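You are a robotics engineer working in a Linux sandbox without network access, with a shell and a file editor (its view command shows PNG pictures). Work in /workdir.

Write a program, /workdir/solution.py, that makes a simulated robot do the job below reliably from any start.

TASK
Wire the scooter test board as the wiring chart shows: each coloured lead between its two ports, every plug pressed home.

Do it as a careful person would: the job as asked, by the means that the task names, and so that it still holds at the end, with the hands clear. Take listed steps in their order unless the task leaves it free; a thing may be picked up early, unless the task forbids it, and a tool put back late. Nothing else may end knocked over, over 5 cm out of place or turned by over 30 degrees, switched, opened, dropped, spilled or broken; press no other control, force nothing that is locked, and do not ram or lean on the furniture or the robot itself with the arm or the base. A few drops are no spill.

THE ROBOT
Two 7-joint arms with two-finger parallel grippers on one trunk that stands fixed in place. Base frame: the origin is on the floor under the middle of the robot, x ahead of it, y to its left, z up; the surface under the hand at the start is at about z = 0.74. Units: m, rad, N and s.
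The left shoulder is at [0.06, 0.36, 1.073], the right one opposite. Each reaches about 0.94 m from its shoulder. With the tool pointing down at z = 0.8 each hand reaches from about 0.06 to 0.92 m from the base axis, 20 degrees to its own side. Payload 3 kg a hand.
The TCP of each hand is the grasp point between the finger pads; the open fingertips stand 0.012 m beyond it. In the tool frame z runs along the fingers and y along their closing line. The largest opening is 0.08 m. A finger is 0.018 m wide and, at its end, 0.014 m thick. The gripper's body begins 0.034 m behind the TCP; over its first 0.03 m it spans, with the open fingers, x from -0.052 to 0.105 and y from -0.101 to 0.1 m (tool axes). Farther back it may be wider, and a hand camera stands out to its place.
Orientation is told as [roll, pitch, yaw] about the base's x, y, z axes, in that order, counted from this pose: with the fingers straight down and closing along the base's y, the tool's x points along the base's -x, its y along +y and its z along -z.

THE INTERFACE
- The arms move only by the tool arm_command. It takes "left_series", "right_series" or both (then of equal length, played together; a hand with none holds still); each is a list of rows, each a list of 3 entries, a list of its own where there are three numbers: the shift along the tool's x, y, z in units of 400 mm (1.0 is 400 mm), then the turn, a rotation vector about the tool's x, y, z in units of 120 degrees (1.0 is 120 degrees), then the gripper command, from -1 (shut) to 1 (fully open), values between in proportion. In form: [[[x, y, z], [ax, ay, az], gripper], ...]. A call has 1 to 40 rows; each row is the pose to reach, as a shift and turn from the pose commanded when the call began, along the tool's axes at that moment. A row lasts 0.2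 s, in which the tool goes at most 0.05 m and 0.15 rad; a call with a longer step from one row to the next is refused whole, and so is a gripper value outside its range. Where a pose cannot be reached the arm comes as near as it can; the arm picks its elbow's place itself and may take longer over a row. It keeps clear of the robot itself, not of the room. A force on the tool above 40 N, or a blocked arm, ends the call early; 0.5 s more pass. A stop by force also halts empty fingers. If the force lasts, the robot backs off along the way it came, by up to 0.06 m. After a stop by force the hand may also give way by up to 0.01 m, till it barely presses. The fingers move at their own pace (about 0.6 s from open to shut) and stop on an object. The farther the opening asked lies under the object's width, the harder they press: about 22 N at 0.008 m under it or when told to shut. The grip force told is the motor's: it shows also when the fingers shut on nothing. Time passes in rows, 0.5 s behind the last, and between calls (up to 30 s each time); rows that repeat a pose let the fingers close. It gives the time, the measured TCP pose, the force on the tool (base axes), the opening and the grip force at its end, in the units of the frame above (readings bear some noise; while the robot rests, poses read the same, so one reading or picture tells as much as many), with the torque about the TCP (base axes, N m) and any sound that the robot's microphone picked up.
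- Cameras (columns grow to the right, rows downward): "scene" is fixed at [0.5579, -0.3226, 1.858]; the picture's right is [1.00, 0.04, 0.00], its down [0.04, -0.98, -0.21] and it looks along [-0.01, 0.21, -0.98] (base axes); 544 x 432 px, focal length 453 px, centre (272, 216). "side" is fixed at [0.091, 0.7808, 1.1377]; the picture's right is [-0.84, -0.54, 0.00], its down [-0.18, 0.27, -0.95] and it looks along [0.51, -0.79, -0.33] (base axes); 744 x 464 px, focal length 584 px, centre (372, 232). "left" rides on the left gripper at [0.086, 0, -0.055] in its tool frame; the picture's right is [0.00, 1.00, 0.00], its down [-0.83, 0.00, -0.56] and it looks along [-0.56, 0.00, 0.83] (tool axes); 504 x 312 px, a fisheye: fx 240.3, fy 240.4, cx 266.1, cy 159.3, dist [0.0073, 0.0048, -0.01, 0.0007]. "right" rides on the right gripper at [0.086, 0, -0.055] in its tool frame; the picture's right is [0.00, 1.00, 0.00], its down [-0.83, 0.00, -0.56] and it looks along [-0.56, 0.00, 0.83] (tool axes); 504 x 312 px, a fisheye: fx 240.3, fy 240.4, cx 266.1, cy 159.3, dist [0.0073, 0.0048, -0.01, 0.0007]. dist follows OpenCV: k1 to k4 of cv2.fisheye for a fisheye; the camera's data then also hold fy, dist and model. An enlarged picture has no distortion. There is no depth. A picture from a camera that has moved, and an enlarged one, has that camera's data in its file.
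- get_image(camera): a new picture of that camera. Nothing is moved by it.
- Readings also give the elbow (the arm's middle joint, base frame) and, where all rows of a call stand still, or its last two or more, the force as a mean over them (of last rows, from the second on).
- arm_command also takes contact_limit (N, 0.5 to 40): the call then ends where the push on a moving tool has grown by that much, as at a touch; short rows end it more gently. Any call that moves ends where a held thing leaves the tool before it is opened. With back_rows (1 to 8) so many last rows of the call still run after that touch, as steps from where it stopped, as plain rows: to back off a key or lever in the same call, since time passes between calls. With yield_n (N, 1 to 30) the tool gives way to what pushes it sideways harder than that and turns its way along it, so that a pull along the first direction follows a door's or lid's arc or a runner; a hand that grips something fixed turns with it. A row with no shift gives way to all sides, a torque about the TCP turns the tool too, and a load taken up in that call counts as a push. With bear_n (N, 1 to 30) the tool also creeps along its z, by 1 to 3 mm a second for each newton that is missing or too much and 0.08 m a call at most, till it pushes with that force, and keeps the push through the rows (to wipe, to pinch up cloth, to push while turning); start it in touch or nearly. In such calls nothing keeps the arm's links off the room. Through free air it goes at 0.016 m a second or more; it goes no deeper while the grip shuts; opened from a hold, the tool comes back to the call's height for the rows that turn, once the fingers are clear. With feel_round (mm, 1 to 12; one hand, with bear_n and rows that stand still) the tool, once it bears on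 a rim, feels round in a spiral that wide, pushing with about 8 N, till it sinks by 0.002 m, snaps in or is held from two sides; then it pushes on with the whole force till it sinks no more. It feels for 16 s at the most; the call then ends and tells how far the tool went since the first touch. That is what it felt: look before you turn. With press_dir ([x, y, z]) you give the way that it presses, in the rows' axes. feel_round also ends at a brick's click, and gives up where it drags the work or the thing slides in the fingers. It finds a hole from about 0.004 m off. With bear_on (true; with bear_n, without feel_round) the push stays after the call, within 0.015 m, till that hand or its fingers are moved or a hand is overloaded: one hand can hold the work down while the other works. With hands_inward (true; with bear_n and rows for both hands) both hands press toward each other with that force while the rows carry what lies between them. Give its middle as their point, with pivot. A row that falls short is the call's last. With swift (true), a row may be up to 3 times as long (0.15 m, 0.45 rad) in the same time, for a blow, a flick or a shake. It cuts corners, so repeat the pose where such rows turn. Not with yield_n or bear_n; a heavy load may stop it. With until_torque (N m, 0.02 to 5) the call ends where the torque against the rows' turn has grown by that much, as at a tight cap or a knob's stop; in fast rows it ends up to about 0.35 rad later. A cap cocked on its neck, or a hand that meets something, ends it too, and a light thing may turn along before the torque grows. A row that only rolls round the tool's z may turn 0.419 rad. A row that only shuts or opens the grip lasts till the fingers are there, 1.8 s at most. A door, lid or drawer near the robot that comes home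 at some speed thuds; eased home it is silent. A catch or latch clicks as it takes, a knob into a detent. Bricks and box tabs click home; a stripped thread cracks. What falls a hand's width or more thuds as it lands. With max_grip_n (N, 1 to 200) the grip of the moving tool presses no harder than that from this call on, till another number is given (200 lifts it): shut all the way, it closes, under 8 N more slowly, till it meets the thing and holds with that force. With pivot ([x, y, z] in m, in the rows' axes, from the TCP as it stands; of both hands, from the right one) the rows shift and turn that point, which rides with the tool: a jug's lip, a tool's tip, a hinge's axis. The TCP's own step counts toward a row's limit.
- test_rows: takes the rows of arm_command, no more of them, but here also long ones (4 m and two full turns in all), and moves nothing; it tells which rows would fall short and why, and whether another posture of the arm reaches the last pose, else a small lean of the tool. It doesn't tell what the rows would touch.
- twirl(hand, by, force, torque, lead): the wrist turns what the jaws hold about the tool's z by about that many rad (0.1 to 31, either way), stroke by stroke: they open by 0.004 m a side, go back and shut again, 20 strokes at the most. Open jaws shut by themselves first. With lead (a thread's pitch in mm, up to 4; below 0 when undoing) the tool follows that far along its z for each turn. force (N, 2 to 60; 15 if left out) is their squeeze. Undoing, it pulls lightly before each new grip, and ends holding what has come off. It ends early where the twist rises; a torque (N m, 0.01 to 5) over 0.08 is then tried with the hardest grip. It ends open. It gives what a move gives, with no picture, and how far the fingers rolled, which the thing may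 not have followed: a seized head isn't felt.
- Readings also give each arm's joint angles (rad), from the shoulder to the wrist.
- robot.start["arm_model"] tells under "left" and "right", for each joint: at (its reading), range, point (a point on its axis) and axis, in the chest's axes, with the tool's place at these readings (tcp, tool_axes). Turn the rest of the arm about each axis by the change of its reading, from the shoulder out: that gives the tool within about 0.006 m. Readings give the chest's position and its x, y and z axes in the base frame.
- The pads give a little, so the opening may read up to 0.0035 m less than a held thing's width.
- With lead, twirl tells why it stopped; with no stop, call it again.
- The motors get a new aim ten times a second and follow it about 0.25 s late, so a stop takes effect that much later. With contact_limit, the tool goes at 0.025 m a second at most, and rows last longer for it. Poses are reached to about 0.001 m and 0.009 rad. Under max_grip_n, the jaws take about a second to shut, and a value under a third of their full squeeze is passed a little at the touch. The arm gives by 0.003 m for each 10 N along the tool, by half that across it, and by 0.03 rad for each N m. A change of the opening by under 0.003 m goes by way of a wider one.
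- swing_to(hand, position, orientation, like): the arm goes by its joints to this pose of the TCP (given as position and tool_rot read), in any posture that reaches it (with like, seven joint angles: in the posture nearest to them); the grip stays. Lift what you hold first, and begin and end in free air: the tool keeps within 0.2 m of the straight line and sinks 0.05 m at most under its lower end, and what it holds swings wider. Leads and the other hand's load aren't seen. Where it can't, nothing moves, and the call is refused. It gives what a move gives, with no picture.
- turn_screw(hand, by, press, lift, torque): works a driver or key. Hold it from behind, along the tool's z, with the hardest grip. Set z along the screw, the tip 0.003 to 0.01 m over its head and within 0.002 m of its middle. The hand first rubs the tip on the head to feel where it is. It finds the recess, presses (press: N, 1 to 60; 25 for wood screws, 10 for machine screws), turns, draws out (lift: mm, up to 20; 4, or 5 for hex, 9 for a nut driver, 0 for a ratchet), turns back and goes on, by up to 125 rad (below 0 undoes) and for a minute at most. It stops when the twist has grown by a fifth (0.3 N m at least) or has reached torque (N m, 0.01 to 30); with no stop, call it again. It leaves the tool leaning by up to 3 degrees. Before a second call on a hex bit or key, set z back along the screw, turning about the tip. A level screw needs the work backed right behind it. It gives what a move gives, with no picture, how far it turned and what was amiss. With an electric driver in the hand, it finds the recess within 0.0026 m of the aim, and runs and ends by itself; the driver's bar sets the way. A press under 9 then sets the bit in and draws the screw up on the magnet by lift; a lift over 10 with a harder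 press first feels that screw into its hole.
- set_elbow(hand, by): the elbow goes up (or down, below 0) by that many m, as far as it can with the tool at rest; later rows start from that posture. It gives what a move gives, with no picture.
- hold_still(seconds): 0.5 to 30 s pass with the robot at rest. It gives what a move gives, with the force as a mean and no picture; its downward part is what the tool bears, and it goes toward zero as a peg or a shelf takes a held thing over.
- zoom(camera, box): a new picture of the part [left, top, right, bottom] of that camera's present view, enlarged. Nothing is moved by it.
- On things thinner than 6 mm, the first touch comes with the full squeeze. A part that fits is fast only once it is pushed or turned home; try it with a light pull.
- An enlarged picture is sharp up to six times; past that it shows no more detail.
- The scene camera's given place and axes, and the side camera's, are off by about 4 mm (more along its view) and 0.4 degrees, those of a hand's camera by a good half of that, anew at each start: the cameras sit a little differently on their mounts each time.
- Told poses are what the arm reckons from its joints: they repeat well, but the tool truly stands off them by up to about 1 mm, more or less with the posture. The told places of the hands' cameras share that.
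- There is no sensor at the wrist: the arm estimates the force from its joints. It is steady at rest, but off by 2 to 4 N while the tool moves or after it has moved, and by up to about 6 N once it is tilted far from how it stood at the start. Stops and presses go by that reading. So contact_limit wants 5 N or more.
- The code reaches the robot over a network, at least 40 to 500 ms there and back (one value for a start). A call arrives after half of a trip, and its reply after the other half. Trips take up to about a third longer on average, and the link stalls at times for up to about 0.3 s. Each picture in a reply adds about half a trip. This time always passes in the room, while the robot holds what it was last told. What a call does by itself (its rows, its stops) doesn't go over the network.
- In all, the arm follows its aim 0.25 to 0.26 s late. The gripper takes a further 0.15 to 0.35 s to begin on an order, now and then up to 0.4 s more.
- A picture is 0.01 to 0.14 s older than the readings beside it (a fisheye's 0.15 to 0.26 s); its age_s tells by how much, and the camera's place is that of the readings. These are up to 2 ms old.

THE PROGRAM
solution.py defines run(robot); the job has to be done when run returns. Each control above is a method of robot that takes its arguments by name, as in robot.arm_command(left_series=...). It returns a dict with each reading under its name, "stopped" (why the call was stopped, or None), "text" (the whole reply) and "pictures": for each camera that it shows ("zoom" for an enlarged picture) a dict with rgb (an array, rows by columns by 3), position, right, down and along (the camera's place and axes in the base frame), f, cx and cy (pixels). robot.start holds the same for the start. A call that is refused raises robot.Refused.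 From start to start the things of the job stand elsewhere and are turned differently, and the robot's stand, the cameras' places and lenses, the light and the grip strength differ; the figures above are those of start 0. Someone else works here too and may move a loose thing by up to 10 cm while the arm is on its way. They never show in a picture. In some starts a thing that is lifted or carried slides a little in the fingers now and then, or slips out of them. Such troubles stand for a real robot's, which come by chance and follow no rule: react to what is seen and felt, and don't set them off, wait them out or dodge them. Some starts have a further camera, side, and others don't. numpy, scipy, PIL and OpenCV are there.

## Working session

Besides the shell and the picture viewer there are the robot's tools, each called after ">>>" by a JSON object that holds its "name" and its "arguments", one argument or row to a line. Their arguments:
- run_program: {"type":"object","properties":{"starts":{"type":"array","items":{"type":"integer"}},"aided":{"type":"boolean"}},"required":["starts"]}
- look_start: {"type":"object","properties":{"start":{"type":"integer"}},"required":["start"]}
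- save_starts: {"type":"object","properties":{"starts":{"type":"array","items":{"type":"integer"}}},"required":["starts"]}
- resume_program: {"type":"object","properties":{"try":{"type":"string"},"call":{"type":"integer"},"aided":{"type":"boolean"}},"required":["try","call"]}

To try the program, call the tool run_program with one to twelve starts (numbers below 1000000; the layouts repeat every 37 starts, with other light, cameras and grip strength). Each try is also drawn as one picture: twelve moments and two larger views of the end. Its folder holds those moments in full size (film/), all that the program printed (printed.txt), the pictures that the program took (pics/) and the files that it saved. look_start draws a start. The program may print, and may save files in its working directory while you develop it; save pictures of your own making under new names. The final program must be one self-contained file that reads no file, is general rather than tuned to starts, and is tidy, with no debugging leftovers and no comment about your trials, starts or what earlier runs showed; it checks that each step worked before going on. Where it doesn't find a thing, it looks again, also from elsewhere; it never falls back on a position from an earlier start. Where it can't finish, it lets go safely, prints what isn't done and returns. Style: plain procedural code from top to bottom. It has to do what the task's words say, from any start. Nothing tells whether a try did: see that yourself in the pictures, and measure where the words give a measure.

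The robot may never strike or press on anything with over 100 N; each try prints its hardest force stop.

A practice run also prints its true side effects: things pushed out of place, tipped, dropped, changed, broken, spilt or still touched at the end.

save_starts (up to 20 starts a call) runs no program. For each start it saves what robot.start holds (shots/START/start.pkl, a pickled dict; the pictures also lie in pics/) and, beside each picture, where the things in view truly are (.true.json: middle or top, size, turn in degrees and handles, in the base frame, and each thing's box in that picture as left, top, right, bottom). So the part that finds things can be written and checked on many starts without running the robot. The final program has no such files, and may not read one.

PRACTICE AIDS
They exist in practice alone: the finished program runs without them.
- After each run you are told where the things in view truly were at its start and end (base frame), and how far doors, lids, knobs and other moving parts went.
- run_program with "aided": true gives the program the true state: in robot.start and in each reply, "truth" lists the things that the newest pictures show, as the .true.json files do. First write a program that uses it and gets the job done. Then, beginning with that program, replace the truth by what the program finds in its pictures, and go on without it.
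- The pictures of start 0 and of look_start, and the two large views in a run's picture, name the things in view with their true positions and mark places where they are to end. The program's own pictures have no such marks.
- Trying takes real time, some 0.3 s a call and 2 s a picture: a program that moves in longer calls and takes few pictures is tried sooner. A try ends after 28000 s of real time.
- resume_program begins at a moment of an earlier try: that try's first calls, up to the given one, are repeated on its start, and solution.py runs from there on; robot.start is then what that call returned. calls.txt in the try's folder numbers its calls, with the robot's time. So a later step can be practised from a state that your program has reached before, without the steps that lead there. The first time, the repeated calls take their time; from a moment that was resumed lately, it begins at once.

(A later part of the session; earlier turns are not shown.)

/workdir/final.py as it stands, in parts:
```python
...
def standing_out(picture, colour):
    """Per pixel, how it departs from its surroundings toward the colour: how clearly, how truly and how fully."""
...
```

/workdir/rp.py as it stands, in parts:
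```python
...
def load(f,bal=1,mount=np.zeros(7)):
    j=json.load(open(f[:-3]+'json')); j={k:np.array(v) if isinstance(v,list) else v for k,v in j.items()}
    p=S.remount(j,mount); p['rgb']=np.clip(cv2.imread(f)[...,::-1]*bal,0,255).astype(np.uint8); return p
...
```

```bash
cd /workdir; cat runs/0{21,22,23,26,36}_*/log.txt >/dev/null; for f in runs/0{23,26,36}_*/log.txt; do grep -E "\] spot " $f | awk -v f=$f '{ if (($6>0.72 && $7<=4)) print f, $0 }' ; done | cut -c6-140; echo; grep -h -E "\] spot brown" runs/0{23,26,36}_*/log.txt | awk '$6>0.8{print $7}' | sort -n | tr '\n' ' '; echo; sed -n '/^def trace_cable/,/^def [a-z_]*(.*never/p' src/c_plug.py | head -60; sed -n '/^def standing_out/,/^$/p;/^def cable_score/,/^$/p;/^def likeness/,/^$/p;/^def has_colour/,/^$/p' src/c_plug.py; cat rp2.py pm.py
```

```text
023_start111/log.txt [39 66s 113r] spot orange 2.08 1.20 29.4 43 [-0.0852  0.2362 -0.0173]
023_start111/log.txt [40 66s 117r] spot orange 1.92 1.11 29.1 43 [ 0.2355  0.2441 -0.0176]
023_start111/log.txt [52 90s 166r] spot orange 2.17 1.00 29.2 43 [ 0.1699  0.2414 -0.0182]
023_start111/log.txt [53 90s 170r] spot orange 1.91 1.13 29.2 43 [-0.147   0.2338 -0.0171]
023_start111/log.txt [115 201s 367r] spot brown 1.51 0.59 0.0 1 [-0.1693 -0.4882 -0.0168]
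023_start111/log.txt [116 201s 370r] spot brown 1.23 0.41 0.0 1 [ 0.0278 -0.4884 -0.0176]
023_start111/log.txt [117 201s 372r] spot brown 1.11 0.28 0.0 1 [ 0.217  -0.2473 -0.0169]
023_start111/log.txt [118 201s 376r] spot brown 0.98 0.45 0.0 1 [ 0.1009 -0.4884 -0.0172]
023_start111/log.txt [121 208s 381r] spot brown 1.44 1.23 26.4 43 [-0.1025  0.3914 -0.0174]
023_start111/log.txt [122 208s 385r] spot brown 1.35 0.79 26.2 43 [ 0.2172  0.3791 -0.0171]
023_start111/log.txt [185 321s 571r] spot blue 2.22 1.50 28.0 43 [-0.1062 -0.4023 -0.0174]
023_start111/log.txt [186 321s 574r] spot blue 2.02 1.04 27.6 43 [ 0.2159 -0.3968 -0.0177]
023_start111/log.txt [198 344s 606r] spot blue 2.28 1.31 28.8 43 [-0.1488 -0.3899 -0.016 ]
023_start111/log.txt [199 344s 610r] spot blue 2.01 1.18 29.0 43 [ 0.1725 -0.3888 -0.0171]
023_start111/log.txt [262 461s 848r] spot yellow 2.30 1.47 29.3 43 [-0.1133  0.2692 -0.0171]
023_start111/log.txt [263 461s 851r] spot yellow 2.05 1.11 29.0 43 [ 0.2066  0.2814 -0.0171]
023_start111/log.txt [329 576s 1041r] spot white 2.46 1.53 28.1 43 [-0.1295 -0.2967 -0.0166]
023_start111/log.txt [330 576s 1045r] spot white 2.16 1.33 28.2 43 [ 0.1921 -0.2896 -0.0178]
023_start111/log.txt [393 689s 1246r] spot black 2.02 1.20 21.3 43 [-0.1051  0.4604 -0.0169]
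023_start111/log.txt [394 689s 1250r] spot black 1.97 0.89 21.5 43 [ 0.2146  0.4382 -0.0173]
023_start111/log.txt [461 804s 1452r] spot green 2.01 1.05 29.9 43 [ 0.2207 -0.2565 -0.0176]
023_start111/log.txt [462 804s 1455r] spot green 1.89 1.39 29.6 43 [-0.1009 -0.2441 -0.0171]
023_start111/log.txt [541 946s 1751r] spot red 1.96 1.38 28.8 43 [-0.0953 -0.3481 -0.0172]
023_start111/log.txt [542 946s 1753r] spot red 1.93 0.95 28.7 43 [ 0.2248 -0.3209 -0.017 ]
023_start111/log.txt [608 1060s 1975r] spot purple 1.99 1.27 29.5 43 [ 0.2262  0.3281 -0.0171]
023_start111/log.txt [609 1060s 1977r] spot purple 1.95 1.42 29.8 43 [-0.094   0.3336 -0.0172]
023_start112/log.txt [39 62s 114r] spot orange 2.09 1.26 27.9 43 [-0.1317  0.2279 -0.0165]
023_start112/log.txt [40 62s 118r] spot orange 1.95 1.07 27.5 43 [ 0.1891  0.2376 -0.0177]
023_start112/log.txt [106 173s 344r] spot brown 1.54 0.53 0.1 43 [-0.1665 -0.4872 -0.0177]
023_start112/log.txt [107 173s 346r] spot brown 1.31 0.45 0.0 1 [ 0.2566 -0.4893 -0.0185]
023_start112/log.txt [108 173s 349r] spot brown 1.31 0.37 0.0 1 [ 0.0297 -0.4878 -0.0177]
023_start112/log.txt [109 173s 354r] spot brown 0.97 0.35 0.0 1 [ 0.0311 -0.4485 -0.0174]
023_start112/log.txt [112 180s 361r] spot brown 1.55 1.01 16.9 42 [-0.1007  0.3951 -0.017 ]
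023_start112/log.txt [113 180s 365r] spot brown 1.12 0.83 16.5 43 [ 0.2203  0.4039 -0.0173]
023_start112/log.txt [179 290s 548r] spot blue 2.17 1.35 27.5 43 [-0.1271 -0.4222 -0.0164]
023_start112/log.txt [180 290s 551r] spot blue 2.00 1.16 27.5 43 [ 0.1935 -0.3969 -0.0174]
023_start112/log.txt [192 313s 579r] spot blue 2.26 1.23 28.1 43 [-0.1642 -0.3955 -0.0164]
023_start112/log.txt [193 313s 581r] spot blue 1.98 1.18 28.3 43 [ 0.1547 -0.3888 -0.0175]
023_start112/log.txt [262 426s 794r] spot yellow 2.31 1.54 28.5 43 [-0.1037  0.3077 -0.0172]
023_start112/log.txt [263 426s 797r] spot yellow 2.13 1.27 28.1 43 [ 0.2169  0.3015 -0.0177]
023_start112/log.txt [333 540s 984r] spot white 2.45 1.50 27.3 43 [-0.1112 -0.293  -0.017 ]
023_start112/log.txt [334 540s 987r] spot white 2.24 1.28 27.3 43 [ 0.2093 -0.2848 -0.0176]
023_start112/log.txt [419 682s 1248r] spot black 1.77 0.81 15.1 43 [ 0.207   0.4357 -0.0176]
023_start112/log.txt [420 682s 1250r] spot black 1.75 0.90 14.8 43 [-0.1131  0.4638 -0.0167]
023_start112/log.txt [485 791s 1449r] spot green 2.08 1.33 28.8 43 [-0.0863 -0.2396 -0.0172]
023_start112/log.txt [486 791s 1452r] spot green 1.92 1.10 28.8 43 [ 0.2341 -0.2531 -0.0175]
023_start112/log.txt [570 933s 1724r] spot red 2.17 1.37 27.0 43 [-0.1074 -0.3583 -0.0167]
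023_start112/log.txt [571 933s 1726r] spot red 1.97 1.08 27.1 43 [ 0.2123 -0.3282 -0.0176]
023_start112/log.txt [637 1040s 1930r] spot purple 1.99 1.40 27.5 43 [-0.0985  0.3456 -0.0173]
023_start112/log.txt [638 1040s 1932r] spot purple 1.87 1.22 27.3 43 [ 0.2231  0.35   -0.0175]
023_start113/log.txt [39 72s 119r] spot orange 2.12 1.27 28.2 43 [-0.0727  0.242  -0.0175]
023_start113/log.txt [40 72s 123r] spot orange 2.02 1.12 27.7 43 [ 0.2484  0.2603 -0.0176]
023_start113/log.txt [108 200s 353r] spot brown 1.42 0.67 0.0 1 [-0.1661 -0.4871 -0.018 ]
023_start113/log.txt [109 200s 356r] spot brown 1.28 0.40 0.0 1 [ 0.0312 -0.4873 -0.0174]
023_start113/log.txt [110 200s 360r] spot brown 1.01 0.30 0.0 1 [ 0.2281 -0.2198 -0.0181]
023_start113/log.txt [111 200s 364r] spot brown 0.98 0.42 0.0 1 [ 0.0924 -0.2846 -0.0207]
023_start113/log.txt [114 209s 370r] spot brown 1.46 0.81 10.1 43 [ 0.2352  0.3937 -0.0169]
023_start113/log.txt [115 209s 373r] spot brown 1.34 1.06 12.2 30 [-0.0851  0.3949 -0.0174]
023_start113/log.txt [182 335s 577r] spot blue 2.21 1.45 26.9 43 [-0.1174 -0.3903 -0.017 ]
023_start113/log.txt [183 335s 579r] spot blue 2.04 1.14 26.7 43 [ 0.2015 -0.4276 -0.0176]
023_start113/log.txt [253 464s 807r] spot yellow 2.28 1.47 28.8 43 [-0.0943  0.2922 -0.0174]
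023_start113/log.txt [254 464s 810r] spot yellow 2.02 1.14 28.4 43 [ 0.2268  0.3002 -0.0177]
023_start113/log.txt [318 587s 1012r] spot white 2.43 1.52 27.2 43 [-0.1324 -0.3067 -0.0167]
023_start113/log.txt [319 587s 1014r] spot white 2.05 1.33 27.3 43 [ 0.188  -0.2877 -0.0179]
023_start113/log.txt [382 709s 1238r] spot black 2.25 1.07 15.7 43 [-0.1489  0.4352 -0.0159]
023_start113/log.txt [383 709s 1240r] spot black 1.74 0.87 15.8 43 [ 0.1721  0.429  -0.0171]
023_start113/log.txt [451 840s 1467r] spot green 1.88 1.37 29.6 43 [-0.135  -0.2588 -0.0165]
023_start113/log.txt [452 840s 1471r] spot green 1.83 1.12 29.7 43 [ 0.1855 -0.2364 -0.0175]
023_start113/log.txt [536 994s 1757r] spot red 2.17 1.48 25.6 43 [-0.0989 -0.3466 -0.017 ]
023_start113/log.txt [537 994s 1760r] spot red 2.04 0.98 25.6 43 [ 0.2214 -0.3539 -0.0177]
023_start113/log.txt [609 1126s 1994r] spot purple 1.96 1.37 25.3 43 [-0.1198  0.3592 -0.0169]
023_start113/log.txt [610 1126s 1996r] spot purple 1.89 1.15 25.1 43 [ 0.201   0.3458 -0.0179]
023_start114/log.txt [40 73s 118r] spot orange 2.07 1.10 29.0 43 [-0.1331  0.231  -0.0166]
023_start114/log.txt [41 73s 121r] spot orange 1.89 0.93 28.7 43 [ 0.1883  0.2263 -0.0176]
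023_start114/log.txt [103 190s 303r] spot brown 1.93 0.99 19.8 43 [ 0.2478  0.3927 -0.0175]
023_start114/log.txt [104 190s 305r] spot brown 1.38 0.41 7.9 43 [-0.1346  0.5258 -0.0183]
023_start114/log.txt [105 190s 309r] spot brown 1.34 0.93 20.1 43 [-0.0736  0.4024 -0.018 ]
023_start114/log.txt [165 306s 502r] spot blue 2.10 1.45 24.1 43 [-0.1004 -0.3778 -0.017 ]
023_start114/log.txt [166 306s 505r] spot blue 1.89 1.14 24.0 43 [ 0.22   -0.4072 -0.0175]
023_start114/log.txt [249 464s 786r] spot yellow 2.23 1.29 29.7 43 [-0.0847  0.3074 -0.0178]
023_start114/log.txt [250 464s 789r] spot yellow 2.04 1.04 29.5 43 [ 0.2342  0.2697 -0.0177]
023_start114/log.txt [316 585s 971r] spot white 2.42 1.71 25.9 43 [-0.0969 -0.3023 -0.0172]
023_start114/log.txt [317 585s 974r] spot white 2.06 1.31 25.9 43 [ 0.2248 -0.2997 -0.0175]
023_start114/log.txt [381 702s 1174r] spot black 2.08 1.09 13.0 43 [-0.1409  0.4443 -0.0166]
023_start114/log.txt [382 702s 1177r] spot black 1.70 0.82 13.1 43 [ 0.1793  0.462  -0.017 ]
023_start114/log.txt [447 828s 1394r] spot green 1.99 1.43 28.8 43 [-0.0993 -0.2518 -0.0172]
023_start114/log.txt [448 828s 1397r] spot green 1.98 1.18 28.9 43 [ 0.222  -0.2635 -0.0175]
023_start114/log.txt [530 978s 1678r] spot red 2.15 1.39 28.1 43 [-0.1053 -0.3463 -0.0171]
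023_start114/log.txt [531 978s 1681r] spot red 2.06 1.06 28.0 43 [ 0.2164 -0.3405 -0.0175]
023_start114/log.txt [593 1092s 1883r] spot purple 2.08 1.32 26.5 43 [-0.139   0.3584 -0.0162]
023_start114/log.txt [594 1092s 1885r] spot purple 1.94 1.10 26.3 43 [ 0.1815  0.3409 -0.018 ]
023_start115/log.txt [39 71s 126r] spot orange 2.03 1.11 26.2 43 [-0.0737  0.2403 -0.0175]
023_start115/log.txt [40 71s 130r] spot orange 1.87 0.99 26.0 43 [ 0.2452  0.2655 -0.0176]
023_start115/log.txt [46 83s 148r] spot brown 1.47 0.64 0.0 1 [-0.1672 -0.4869 -0.0173]
023_start115/log.txt [47 83s 152r] spot brown 1.42 0.34 0.0 1 [ 0.0299 -0.4875 -0.0173]
023_start115/log.txt [48 83s 156r] spot brown 1.08 0.51 0.0 1 [ 0.1129 -0.1181  0.0067]
023_start115/log.txt [49 83s 159r] spot brown 1.08 0.30 0.0 1 [-0.0245 -0.4612 -0.0167]
023_start115/log.txt [52 92s 167r] spot brown 1.48 0.83 26.6 43 [ 0.2381  0.359  -0.0175]
023_start115/log.txt [53 92s 170r] spot brown 1.29 0.99 26.7 43 [-0.0812  0.3842 -0.0177]
023_start115/log.txt [138 252s 415r] spot orange 2.02 1.11 26.5 43 [-0.0737  0.2402 -0.0177]
023_start115/log.txt [139 252s 418r] spot orange 1.86 0.99 26.3 43 [ 0.2451  0.2656 -0.0178]
023_start115/log.txt [145 263s 432r] spot blue 2.16 1.32 28.0 43 [-0.1007 -0.4549 -0.0165]
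023_start115/log.txt [146 263s 435r] spot blue 1.93 1.09 27.8 43 [ 0.21   -0.3759 -0.0175]
023_start115/log.txt [152 275s 449r] spot yellow 2.20 1.28 29.4 43 [-0.1165  0.2595 -0.017 ]
023_start115/log.txt [153 275s 452r] spot yellow 1.75 1.11 29.2 43 [ 0.2004  0.3186 -0.0144]
023_start115/log.txt [234 427s 717r] spot orange 2.02 1.11 26.3 43 [-0.0734  0.2401 -0.0176]
023_start115/log.txt [235 427s 720r] spot orange 1.81 0.96 26.0 43 [ 0.2456  0.2656 -0.0175]
023_start115/log.txt [300 550s 918r] spot blue 2.11 1.30 27.8 43 [-0.1006 -0.455  -0.0169]
023_start115/log.txt [301 550s 920r] spot blue 1.90 1.09 27.5 43 [ 0.2103 -0.3756 -0.0175]
023_start115/log.txt [307 561s 933r] spot white 2.39 1.54 28.3 43 [-0.1024 -0.2908 -0.0174]
023_start115/log.txt [308 561s 935r] spot white 2.18 1.30 28.3 43 [ 0.2173 -0.2778 -0.0179]
023_start115/log.txt [370 681s 1137r] spot blue 2.15 1.32 28.0 43 [-0.1005 -0.4548 -0.0169]
023_start115/log.txt [371 681s 1140r] spot blue 1.86 1.12 27.7 43 [ 0.2101 -0.3757 -0.0176]
023_start115/log.txt [377 691s 1152r] spot black 1.71 0.57 0.0 1 [ 0.1445 -0.1115 -0.017 ]
023_start115/log.txt [378 691s 1154r] spot black 1.52 0.55 0.0 1 [ 0.0898 -0.133   0.0048]
023_start115/log.txt [379 691s 1156r] spot black 1.37 0.35 24.9 43 [-0.0239 -0.1174  0.0078]
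023_start115/log.txt [380 691s 1159r] spot black 1.17 0.38 0.0 1 [-0.0792 -0.1407  0.0063]
023_start115/log.txt [383 698s 1165r] spot black 1.69 1.05 20.5 43 [-0.0714  0.4681 -0.0175]
023_start115/log.txt [384 698s 1167r] spot black 1.62 0.80 20.7 43 [ 0.2474  0.445  -0.0175]
023_start115/log.txt [451 825s 1360r] spot blue 2.19 1.30 27.5 43 [-0.1005 -0.4549 -0.0168]
023_start115/log.txt [452 825s 1363r] spot blue 1.90 1.10 26.9 43 [ 0.2102 -0.3758 -0.0175]
023_start115/log.txt [458 836s 1379r] spot green 2.02 1.43 29.9 43 [-0.1222 -0.2496 -0.017 ]
023_start115/log.txt [459 836s 1381r] spot green 1.99 1.26 30.1 43 [ 0.1983 -0.2495 -0.0175]
023_start115/log.txt [538 986s 1662r] spot blue 2.14 1.32 27.6 43 [-0.1008 -0.4553 -0.0167]
023_start115/log.txt [539 986s 1665r] spot blue 1.84 1.08 27.4 43 [ 0.2102 -0.3759 -0.0175]
023_start115/log.txt [545 997s 1678r] spot blue 2.17 1.32 28.0 43 [-0.1008 -0.455  -0.0168]
023_start115/log.txt [546 997s 1681r] spot blue 1.86 1.04 27.7 43 [ 0.21   -0.376  -0.0175]
023_start115/log.txt [652 1207s 2051r] spot red 2.14 1.27 29.4 43 [-0.1379 -0.3562 -0.0164]
023_start115/log.txt [653 1207s 2054r] spot red 2.08 1.11 29.5 43 [ 0.1812 -0.3375 -0.017 ]
023_start115/log.txt [716 1326s 2216r] spot purple 2.00 1.42 30.0 43 [-0.0931  0.3104 -0.0173]
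023_start115/log.txt [717 1326s 2219r] spot purple 1.86 1.10 29.8 43 [ 0.2275  0.3186 -0.0177]
023_start116/log.txt [39 61s 107r] spot orange 2.08 1.15 28.6 43 [-0.114   0.2426 -0.0174]
023_start116/log.txt [40 61s 111r] spot orange 1.83 0.96 28.2 43 [ 0.207   0.2384 -0.0177]
023_start116/log.txt [106 171s 295r] spot brown 1.56 0.93 14.2 43 [-0.1336  0.3779 -0.0166]
023_start116/log.txt [107 171s 298r] spot brown 1.18 0.85 13.7 43 [ 0.1881  0.3869 -0.0177]
023_start116/log.txt [169 277s 472r] spot blue 2.30 1.46 27.5 43 [-0.1234 -0.4081 -0.017 ]
023_start116/log.txt [170 277s 474r] spot blue 2.10 1.22 27.2 43 [ 0.1929 -0.4665 -0.0176]
023_start116/log.txt [238 387s 679r] spot yellow 2.35 1.38 29.1 43 [-0.0755  0.3126 -0.0177]
023_start116/log.txt [239 387s 681r] spot yellow 2.20 1.14 28.7 43 [ 0.2458  0.3034 -0.0174]
023_start116/log.txt [251 408s 708r] spot yellow 2.34 1.41 28.8 43 [-0.0867  0.2913 -0.018 ]
023_start116/log.txt [252 408s 710r] spot yellow 1.99 1.11 28.7 43 [ 0.2316  0.3061 -0.0177]
023_start116/log.txt [332 543s 955r] spot white 2.63 1.72 28.5 43 [-0.0817 -0.307  -0.0178]
023_start116/log.txt [333 543s 958r] spot white 2.25 1.34 28.5 43 [ 0.24   -0.3071 -0.0175]
023_start116/log.txt [396 649s 1145r] spot black 1.96 1.02 12.8 43 [-0.0897  0.4507 -0.0172]
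023_start116/log.txt [397 649s 1147r] spot black 1.66 0.79 12.6 43 [ 0.2311  0.4201 -0.017 ]
023_start116/log.txt [462 756s 1340r] spot green 2.04 1.40 29.4 43 [-0.1144 -0.246  -0.0168]
023_start116/log.txt [463 756s 1343r] spot green 1.88 1.24 29.6 43 [ 0.2073 -0.2502 -0.0175]
023_start116/log.txt [544 888s 1601r] spot red 2.14 1.41 27.3 43 [-0.1014 -0.3545 -0.0171]
023_start116/log.txt [545 888s 1605r] spot red 2.02 1.16 27.2 43 [ 0.2206 -0.3464 -0.0174]
023_start116/log.txt [607 992s 1798r] spot purple 2.10 1.28 27.9 43 [-0.1497  0.3454 -0.0169]
023_start116/log.txt [608 992s 1801r] spot purple 2.01 1.19 27.5 43 [ 0.1715  0.3301 -0.0179]
023_start117/log.txt [39 68s 117r] spot orange 2.10 1.13 29.7 43 [-0.0849  0.2487 -0.0177]
023_start117/log.txt [40 68s 121r] spot orange 1.81 1.08 29.5 43 [ 0.2354  0.2253 -0.0176]
023_start117/log.txt [104 186s 309r] spot brown 1.50 0.58 0.0 1 [-0.1665 -0.4875 -0.0177]
023_start117/log.txt [105 186s 313r] spot brown 1.15 0.41 0.0 1 [ 0.0307 -0.4874 -0.0169]
023_start117/log.txt [106 186s 316r] spot brown 1.03 0.41 0.0 1 [ 0.1527 -0.0704 -0.0179]
023_start117/log.txt [107 186s 318r] spot brown 0.94 0.41 0.0 1 [-0.1663 -0.1503 -0.0172]
023_start117/log.txt [110 194s 325r] spot brown 1.40 0.90 24.7 43 [ 0.2015  0.3976 -0.018 ]
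023_start117/log.txt [111 194s 328r] spot brown 1.35 1.01 24.6 43 [-0.1188  0.3894 -0.017 ]
023_start117/log.txt [175 311s 525r] spot blue 2.14 1.35 24.6 43 [-0.0813 -0.3774 -0.0179]
023_start117/log.txt [176 311s 528r] spot blue 1.93 1.07 24.4 43 [ 0.2319 -0.4473 -0.0175]
023_start117/log.txt [244 431s 741r] spot yellow 2.22 1.21 29.6 43 [-0.1292  0.2969 -0.0165]
023_start117/log.txt [245 431s 743r] spot yellow 1.96 1.00 29.2 43 [ 0.1914  0.2782 -0.0171]
023_start117/log.txt [310 548s 927r] spot white 2.36 1.43 27.5 43 [-0.1004 -0.2793 -0.0175]
< truncated lines 165-614 >
...  -0.4017 -0.017 ]
026_start135/log.txt [558 887s 1999r] spot red 1.92 1.09 27.3 43 [ 0.1998 -0.3414 -0.0178]
026_start135/log.txt [570 908s 2031r] spot red 2.18 1.41 27.5 43 [-0.117  -0.3727 -0.0171]
026_start135/log.txt [571 908s 2034r] spot red 1.97 1.11 27.5 43 [ 0.1991 -0.3461 -0.0177]
026_start135/log.txt [634 1011s 2222r] spot purple 2.10 1.28 27.8 43 [-0.144   0.3556 -0.0172]
026_start135/log.txt [635 1011s 2225r] spot purple 1.92 1.15 27.6 43 [ 0.1774  0.3538 -0.0175]
026_start138/log.txt [39 63s 104r] spot orange 2.13 1.30 28.5 43 [-0.1082  0.2531 -0.0174]
026_start138/log.txt [40 63s 107r] spot orange 1.78 1.08 28.1 43 [ 0.2118  0.2472 -0.0177]
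026_start138/log.txt [107 175s 345r] spot brown 1.41 0.90 21.2 43 [ 0.1729  0.3153 -0.0181]
026_start138/log.txt [108 175s 348r] spot brown 1.36 1.13 21.6 43 [-0.1474  0.3182 -0.016 ]
026_start138/log.txt [172 287s 586r] spot blue 2.07 1.39 26.6 43 [-0.103  -0.395  -0.0173]
026_start138/log.txt [173 287s 589r] spot blue 1.92 1.08 26.3 43 [ 0.2144 -0.4338 -0.0176]
026_start138/log.txt [236 394s 818r] spot yellow 2.22 1.51 28.9 43 [-0.0841  0.2985 -0.0175]
026_start138/log.txt [237 394s 821r] spot yellow 2.01 1.19 28.6 43 [ 0.2365  0.2997 -0.0176]
026_start138/log.txt [302 505s 1073r] spot white 2.37 1.40 26.5 43 [-0.1364 -0.2822 -0.0162]
026_start138/log.txt [303 505s 1077r] spot white 2.03 1.31 26.6 43 [ 0.1832 -0.2985 -0.0178]
026_start138/log.txt [370 618s 1327r] spot black 2.09 1.10 18.4 43 [-0.1476  0.4606 -0.0157]
026_start138/log.txt [371 618s 1330r] spot black 1.99 0.89 18.6 43 [ 0.1725  0.456  -0.017 ]
026_start138/log.txt [437 729s 1547r] spot green 2.05 1.41 28.2 43 [-0.073  -0.2567 -0.0175]
026_start138/log.txt [438 729s 1550r] spot green 2.03 1.05 28.4 43 [ 0.2468 -0.2608 -0.0175]
026_start138/log.txt [520 871s 1875r] spot red 2.21 1.41 28.1 43 [-0.1099 -0.3488 -0.017 ]
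026_start138/log.txt [521 871s 1880r] spot red 2.00 1.05 28.1 43 [ 0.2098 -0.3412 -0.0177]
026_start138/log.txt [586 988s 2123r] spot purple 1.92 1.20 27.5 43 [ 0.217   0.3502 -0.0176]
026_start138/log.txt [587 988s 2126r] spot purple 1.84 1.49 27.5 43 [-0.1039  0.3512 -0.0174]
026_start156/log.txt [39 62s 109r] spot orange 2.12 1.22 27.6 43 [-0.0828  0.2652 -0.0179]
026_start156/log.txt [40 62s 112r] spot orange 1.88 1.05 27.4 43 [ 0.2363  0.2364 -0.0175]
026_start156/log.txt [104 168s 347r] spot brown 1.46 0.63 1.1 43 [-0.1661 -0.4869 -0.0181]
026_start156/log.txt [105 168s 351r] spot brown 1.25 0.38 0.0 1 [ 0.0316 -0.4875 -0.0175]
026_start156/log.txt [106 168s 355r] spot brown 1.03 0.30 0.0 1 [ 0.0433 -0.1201  0.0061]
026_start156/log.txt [107 168s 359r] spot brown 1.03 0.34 0.9 12 [ 0.2582 -0.2121 -0.0182]
026_start156/log.txt [110 174s 367r] spot brown 1.49 1.03 25.2 43 [-0.0881  0.3952 -0.0176]
026_start156/log.txt [111 174s 370r] spot brown 1.43 0.81 25.0 43 [ 0.2317  0.4045 -0.017 ]
026_start156/log.txt [173 278s 594r] spot blue 2.19 1.25 28.6 43 [-0.1484 -0.4458 -0.0171]
026_start156/log.txt [174 278s 597r] spot blue 1.88 1.15 28.4 43 [ 0.1725 -0.4216 -0.0176]
026_start156/log.txt [180 288s 611r] spot yellow 2.22 1.33 29.1 43 [-0.1463  0.2953 -0.0173]
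026_start156/log.txt [181 288s 615r] spot yellow 2.10 1.10 28.9 43 [ 0.1748  0.3035 -0.018 ]
026_start156/log.txt [248 396s 842r] spot blue 2.17 1.26 28.7 43 [-0.1484 -0.4452 -0.0159]
026_start156/log.txt [249 396s 845r] spot blue 1.90 1.16 28.0 43 [ 0.1723 -0.4216 -0.0174]
026_start156/log.txt [255 405s 861r] spot white 2.52 1.76 27.7 43 [-0.0845 -0.2888 -0.0176]
026_start156/log.txt [256 405s 865r] spot white 2.14 1.32 27.7 43 [ 0.2367 -0.2794 -0.0176]
026_start156/log.txt [320 511s 1119r] spot blue 2.13 1.25 28.8 43 [-0.1483 -0.4454 -0.0168]
026_start156/log.txt [321 511s 1121r] spot blue 1.98 1.20 28.7 43 [ 0.1725 -0.4215 -0.0175]
026_start156/log.txt [327 520s 1135r] spot black 2.12 1.08 20.6 43 [-0.1375  0.4422 -0.0168]
026_start156/log.txt [328 520s 1138r] spot black 1.32 0.37 5.0 25 [ 0.0444  0.5523 -0.0176]
026_start156/log.txt [329 520s 1141r] spot black 1.13 0.35 2.2 10 [-0.0442  0.5515 -0.0167]
026_start156/log.txt [330 520s 1145r] spot black 1.09 0.36 5.0 18 [ 0.0052  0.5533 -0.0192]
026_start156/log.txt [398 633s 1371r] spot blue 2.14 1.29 28.4 43 [-0.1485 -0.4454 -0.0172]
026_start156/log.txt [399 633s 1373r] spot blue 1.95 1.11 28.2 43 [ 0.1723 -0.4215 -0.0176]
026_start156/log.txt [405 643s 1386r] spot green 2.08 1.39 29.4 43 [-0.082  -0.2403 -0.0177]
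026_start156/log.txt [406 643s 1388r] spot green 1.93 1.07 29.5 43 [ 0.2393 -0.2399 -0.0175]
026_start156/log.txt [486 775s 1662r] spot blue 2.15 1.28 28.8 43 [-0.1481 -0.4453 -0.0158]
026_start156/log.txt [487 775s 1666r] spot blue 1.94 1.14 28.5 43 [ 0.1723 -0.4218 -0.0175]
026_start156/log.txt [493 785s 1680r] spot blue 2.19 1.23 28.8 43 [-0.1486 -0.4454 -0.0167]
026_start156/log.txt [494 785s 1682r] spot blue 1.91 1.14 28.1 43 [ 0.1717 -0.4214 -0.017 ]
026_start156/log.txt [578 926s 2023r] spot red 2.13 1.24 27.5 43 [-0.0772 -0.335  -0.0175]
026_start156/log.txt [579 926s 2026r] spot red 2.02 1.01 27.5 43 [ 0.2419 -0.3582 -0.017 ]
026_start156/log.txt [646 1034s 2219r] spot purple 1.98 1.18 28.7 43 [ 0.2341  0.3551 -0.0176]
026_start156/log.txt [647 1034s 2222r] spot purple 1.96 1.42 28.9 43 [-0.0866  0.3506 -0.0175]
026_start160/log.txt [39 70s 100r] spot orange 2.20 1.31 27.9 43 [-0.1218  0.2626 -0.017 ]
026_start160/log.txt [40 70s 103r] spot orange 1.87 1.06 27.6 43 [ 0.2001  0.2574 -0.0177]
026_start160/log.txt [104 192s 353r] spot brown 1.64 0.97 23.2 43 [-0.1195  0.3862 -0.0162]
026_start160/log.txt [105 192s 356r] spot brown 1.25 0.82 0.0 1 [ 0.1421  0.0626 -0.0169]
026_start160/log.txt [106 192s 360r] spot brown 1.20 0.83 22.8 43 [ 0.202   0.3864 -0.018 ]
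026_start160/log.txt [166 310s 594r] spot blue 2.13 1.34 27.8 43 [-0.1164 -0.4622 -0.0162]
026_start160/log.txt [167 310s 597r] spot blue 1.92 1.13 27.5 43 [ 0.1961 -0.3888 -0.017 ]
026_start160/log.txt [173 321s 615r] spot yellow 2.36 1.41 29.4 43 [-0.1283  0.3104 -0.0167]
026_start160/log.txt [174 321s 618r] spot yellow 2.10 1.18 29.0 43 [ 0.193   0.3008 -0.0179]
026_start160/log.txt [240 445s 874r] spot blue 2.16 1.27 27.3 43 [-0.1166 -0.4623 -0.0162]
026_start160/log.txt [241 445s 878r] spot blue 1.90 1.17 26.9 43 [ 0.1961 -0.3888 -0.0169]
026_start160/log.txt [247 456s 895r] spot white 2.51 1.43 28.5 43 [-0.1416 -0.303  -0.0168]
026_start160/log.txt [248 456s 899r] spot white 2.23 1.34 28.6 43 [ 0.1794 -0.3078 -0.0177]
026_start160/log.txt [311 575s 1176r] spot blue 2.17 1.31 27.5 43 [-0.1163 -0.4621 -0.0162]
026_start160/log.txt [312 575s 1178r] spot blue 1.93 1.13 27.1 43 [ 0.1964 -0.3887 -0.0169]
026_start160/log.txt [318 586s 1192r] spot black 2.24 1.17 17.4 43 [-0.1069  0.4486 -0.0174]
026_start160/log.txt [319 586s 1195r] spot black 1.66 0.79 17.5 43 [ 0.214   0.441  -0.0172]
026_start160/log.txt [384 711s 1427r] spot blue 2.13 1.31 27.3 43 [-0.1164 -0.462  -0.0162]
026_start160/log.txt [385 711s 1430r] spot blue 1.98 1.16 27.0 43 [ 0.1961 -0.3886 -0.0171]
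026_start160/log.txt [391 721s 1444r] spot green 2.08 1.32 29.7 43 [-0.1316 -0.2578 -0.0167]
026_start160/log.txt [392 721s 1447r] spot green 1.92 1.12 29.9 43 [ 0.1898 -0.254  -0.0175]
026_start160/log.txt [469 873s 1764r] spot blue 2.22 1.27 27.5 43 [-0.1163 -0.4624 -0.0163]
026_start160/log.txt [470 873s 1767r] spot blue 1.88 1.15 26.8 43 [ 0.1962 -0.3889 -0.017 ]
026_start160/log.txt [476 885s 1787r] spot blue 2.13 1.30 27.9 43 [-0.1164 -0.4622 -0.0161]
026_start160/log.txt [477 885s 1791r] spot blue 1.91 1.11 27.4 43 [ 0.1961 -0.3887 -0.0171]
026_start160/log.txt [563 1049s 2119r] spot red 2.07 1.46 28.6 43 [-0.1144 -0.3374 -0.017 ]
026_start160/log.txt [564 1049s 2122r] spot red 2.01 1.10 28.6 43 [ 0.2038 -0.3436 -0.017 ]
026_start160/log.txt [629 1171s 2320r] spot purple 2.08 1.31 26.9 43 [-0.1261  0.3527 -0.0168]
026_start160/log.txt [630 1171s 2323r] spot purple 1.92 1.12 26.8 43 [ 0.195   0.3522 -0.017 ]
036_start11107/log.txt [40 78s 136r] spot orange 0.80 0.0 1 [ 0.2159  0.2507 -0.0172]
036_start11126/log.txt [318 540s 1058r] spot yellow 1.01 0.0 1 [ 0.1747  0.2988 -0.0174]
036_start11131/log.txt [469 1000s 1872r] spot green 0.99 0.0 1 [ 0.162  -0.0909 -0.0171]
036_start7423/log.txt [113 189s 402r] spot brown 0.98 0.7 21 [-0.1204  0.3989 -0.0167]
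036_start7423/log.txt [122 196s 429r] spot brown 0.96 1.8 43 [ 0.2002  0.3984 -0.0178]
036_start7423/log.txt [165 261s 532r] spot brown 0.96 2.7 27 [-0.1204  0.3993 -0.0167]

0.24 0.25 0.27 0.28 0.30 0.30 0.30 0.30 0.33 0.33 0.34 0.34 0.34 0.35 0.35 0.36 0.37 0.37 0.37 0.37 0.37 0.38 0.38 0.38 0.38 0.38 0.39 0.39 0.40 0.40 0.40 0.41 0.41 0.41 0.41 0.41 0.42 0.42 0.42 0.42 0.43 0.43 0.43 0.43 0.43 0.44 0.45 0.45 0.45 0.47 0.49 0.51 0.52 0.53 0.54 0.57 0.58 0.58 0.59 0.62 0.63 0.63 0.63 0.64 0.64 0.64 0.67 0.68 0.7 0.70 0.72 0.77 0.77 0.79 0.79 0.79 0.81 0.81 0.82 0.82 0.83 0.83 0.83 0.85 0.86 0.87 0.87 0.89 0.89 0.89 0.90 0.90 0.91 0.92 0.93 0.93 0.94 0.94 0.95 0.95 0.96 0.97 0.97 0.99 0.99 1.01 1.01 1.02 1.02 1.02 1.03 1.03 1.04 1.06 1.07 1.07 1.09 1.10 1.13 1.23 1.8 2.7 9.0 11.4 12.0 12.2 13.6 14.0 15.9 16.2 19.8 21.0 22.0 22.1 22.2 22.2 22.3 22.4 23.1 23.2 
def trace_cable(picture, standing, plug):
    """Points, a short step apart, of the cable that leaves this plug, as far as it can be followed."""
    turns = np.radians(np.arange(-24, 25, 6))
    paths = (plug[0] - plug[1] * (BODY + 0.009) - Z * 0.004)[None, None]
    headings, totals, best = np.arctan2(-plug[1][1:2], -plug[1][:1]), np.zeros(1), (0, paths[0])
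    for _ in range(int(CABLE / CABLE_STEP)):
        headings = (headings[:, None] + turns).ravel()
        paths = np.repeat(paths, len(turns), 0)
        steps = CABLE_STEP * np.c_[np.cos(headings), np.sin(headings), 0 * headings]
        gains = sum(cable_score(picture, standing, paths[:, -1] + steps * share, headings) for share in (0.5, 1)) / 2
        totals = (totals[:, None] - 1.5 * turns ** 2).ravel() + gains - 0.25
        paths = np.concatenate([paths, (paths[:, -1] + steps)[:, None]], 1)
        order = np.argsort(-totals)
        cells = np.round(np.c_[paths[order, -1, :2] / 0.0007, headings[order] / 0.1])
        order = order[np.sort(np.unique(cells, axis=0, return_index=True)[1])[:250]]
        paths, headings, totals = paths[order], headings[order], totals[order]
        if totals[0] > best[0]:
            best = (totals[0], paths[0])
    return best[1], best[0]
def likeness(rgb, colour):
    return np.exp(-0.5 * unlikeness(rgb, colour) ** 2).astype(np.float32)

def has_colour(picture, colour, middle):
    """Whether a plug's body about this middle has that colour rather than another lead's."""
    patch = grid(middle - (picture['axes'][:, 0] + picture['axes'][:, 1]) * 0.004, *picture['axes'].T[:2] * 0.001, 9, 9)
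    rgb = np.median(sample_at(picture['rgb'], project(picture, patch)), (0, 1))
    return unlikeness(rgb, colour) < min(3, min(unlikeness(rgb, name) for name in COLOURS) + 0.5)

def standing_out(picture, colour):
    """Per pixel, how it departs from its surroundings toward the colour: how clearly, how truly and how fully."""
    image = cv2.GaussianBlur(picture['rgb'].astype(np.float32), (0, 0), 0.9)
    around = tint(cv2.medianBlur(picture['rgb'], 61))
    seen, wanted = ((tint(c) - around) / [0.025, 0.05, 0.2] for c in (image, COLOURS[colour]))
    size = np.linalg.norm(wanted, axis=2) + 0.5
    share = (seen * wanted).sum(2) / size ** 2
    miss = np.linalg.norm(seen - share.clip(0, 1.3)[..., None] * wanted, axis=2) / (1.5 + 0.2 * size * share.clip(0, 1))
    truly = np.exp(-0.5 * miss ** 2) * picture.get('weight', 1)
    clearly = share * size / np.maximum(2.5, 0.17 * size)
    return np.dstack([clearly, truly, truly * (share / 0.8).clip(0, 1)]).astype(np.float32)

def cable_score(picture, standing, points, headings):
    """How much the picture looks like a cable lying at the points with these headings, from 0 to 1."""
    aside = np.stack([-np.sin(headings), np.cos(headings), 0 * headings], -1)[:, None]
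    offsets = np.array([-0.0045, -0.0008, 0.0008, 0.0045])[:, None]
    seen = sample_at(standing, project(picture, points[:, None] + aside * offsets))
    core = seen[:, 1:3].mean(1)
    return np.clip(core[:, 0] - seen[:, ::3, 0].max(1).clip(0), 0, 1) * core[:, 1]

from rp import *
np.set_printoptions(precision=4,suppress=True,linewidth=200)
def setup(r):
    P=pics(r); q=[]
    def look_at(hand,point,size):
        k=q.pop(0); p=load(P[k],S.state['balance'][hand],S.state['mount'][hand]); p['hand']=hand; p['k']=k; return p
    S.look_at=look_at
    S.go=S.move=S.rest=lambda *a,**k:None
    S.feel_board=lambda h:0.7643
    S.without_fingers=lambda p,h:dict(p,weight=np.ones(p['rgb'].shape[:2],np.float32))
    S.viewpoint=lambda h,p,a,d:(p,a)
    S.state.update(seated={},surveys={},tried=[],mishaps=0,drags=0,opening={},mount={h:np.zeros(7) for h in S.HANDS},balance={h:np.ones(3) for h in S.HANDS})
    ks=sorted(P); sc,mid,yaw=S.search_board(load(P[ks[0]])); S.state.update(board=mid,board_axes=S.turn(S.Z,yaw))
    q+=ks[:10]; S.calibrate(); print(S.state['board'],S.state['mount'],S.state['balance'])
    return P,q
if __name__=='__main__':
    P,q=setup('028_start3727')
    f0=S.fit_plug
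    def fp(colour,pictures,guess,*a):
        plug,s=f0(colour,pictures,guess,*a); mid=plug[0]-plug[1]*0.013
        each=[float(S.match(p,S.evidence(p,colour,mid,0.00025),plug[0][None],plug[1][None])[0]) for p in pictures]
        print('  fit',[p['k'] for p in pictures],'%.2f'%s,np.round(each,2),plug[0],plug[1],'moved',(plug[0]-guess[0])*1000,S.has_colour(pictures[-1],colour,mid)); return plug,s
    S.fit_plug=fp
    for ks in ((371,372,373,375),(398,399,400,402),(412,413,414,416),(439,440,441,443)):
        q[:]=ks; S.state['surveys']={}
        hand,picture,standing,ends=next(S.find_lead('black'))
        plug,close,cable=min(ends,key=lambda e:e[0][0][0])
        c=S.look_at('left',0,0)
        fp('black',[close,c],plug,np.cross(S.Z,plug[1]),(0.0015,0.0015,0.001),(3,6),0.006)
import sys,glob,cv2,numpy as np
def pm(files,out='v/a.png',cols=6,size=320):
    T=[]
    for f in files:
        im=cv2.imread(f) if isinstance(f,str) else f
        h,w=im.shape[:2]; s=size/max(h,w); im=cv2.resize(im,(int(w*s),int(h*s)),interpolation=cv2.INTER_AREA); t=np.zeros((size,size,3),np.uint8); t[:im.shape[0],:im.shape[1]]=im
        if isinstance(f,str): cv2.putText(t,f.split('/')[-1][:-4],(4,14),0,0.45,(255,255,0),1)
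        T.append(t)
    while len(T)%cols: T.append(T[0]*0)
    cv2.imwrite(out,np.vstack([np.hstack(T[i:i+cols]) for i in range(0,len(T),cols)]))
if __name__=='__main__':
    a=sys.argv; fs=sorted(glob.glob(glob.glob(f'runs/{a[1]}*')[0]+'/pics/*.png'),key=lambda f:int(f.split('/')[-1].split('_')[0]))
    fs=[f for f in fs if int(a[2])<=int(f.split('/')[-1].split('_')[0])<=int(a[3]) and (len(a)<7 or a[6] in f)]
    pm(fs,cols=int(a[4]) if len(a)>4 else 5,size=int(a[5]) if len(a)>5 else 380)
```

```bash
cd /workdir; grep -h -E "\] spot brown" runs/036_*/log.txt | awk '$6>0.75{printf "%s/%s ", $6,$7}'; echo; ls runs/036_start7423/pics | grep -E "^(11[0-9]|12[0-2])_.*png" | tr '\n' ' '; python3 - <<'E'
import pickle,cv2,numpy as np, final as S
D=pickle.load(open('runs/036_start7423/data.pkl','rb'))
sv=[p for p in D['pics'] if p['tag']=='survey' and p['hand']=='left']
print([(p['index'],p['time']) for p in sv][:8])
p=[p for p in sv if 185<p['time']<192][0]
p['rgb']=cv2.imdecode(p['jpg'],1)
st=S.standing_out(p,'brown')
a=p['rgb'][...,::-1]; b=np.dstack([np.clip(st[...,0]/2,0,1)*255]*3).astype(np.uint8); c=np.dstack([st[...,1]*255]*3).astype(np.uint8)
print(a.shape)
cv2.imwrite('v/a.png',np.hstack([cv2.resize(x,(640,640)) for x in (a,b,c)]))
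E
```

```text
1.13/23.2 0.92/23.1 1.04/21.0 1.01/13.6 0.90/14.0 0.88/11.4 0.83/12.0 1.02/12.2 0.92/22.2 1.12/22.4 0.90/9.0 1.08/19.8 0.96/22.1 1.14/22.3 1.11/15.9 1.16/16.2 1.07/22.2 0.97/22.0 0.98/0.7 0.96/1.8 0.96/2.7 
110_zoom.png 117_zoom.png 118_zoom.png 120_zoom.png [(11, 60.2), (13, 66.2), (39, 188.6), (44, 195.6), (67, 261.3), (139, 656.4), (164, 791.8), (234, 1156.6)]
(504, 504, 3)
```

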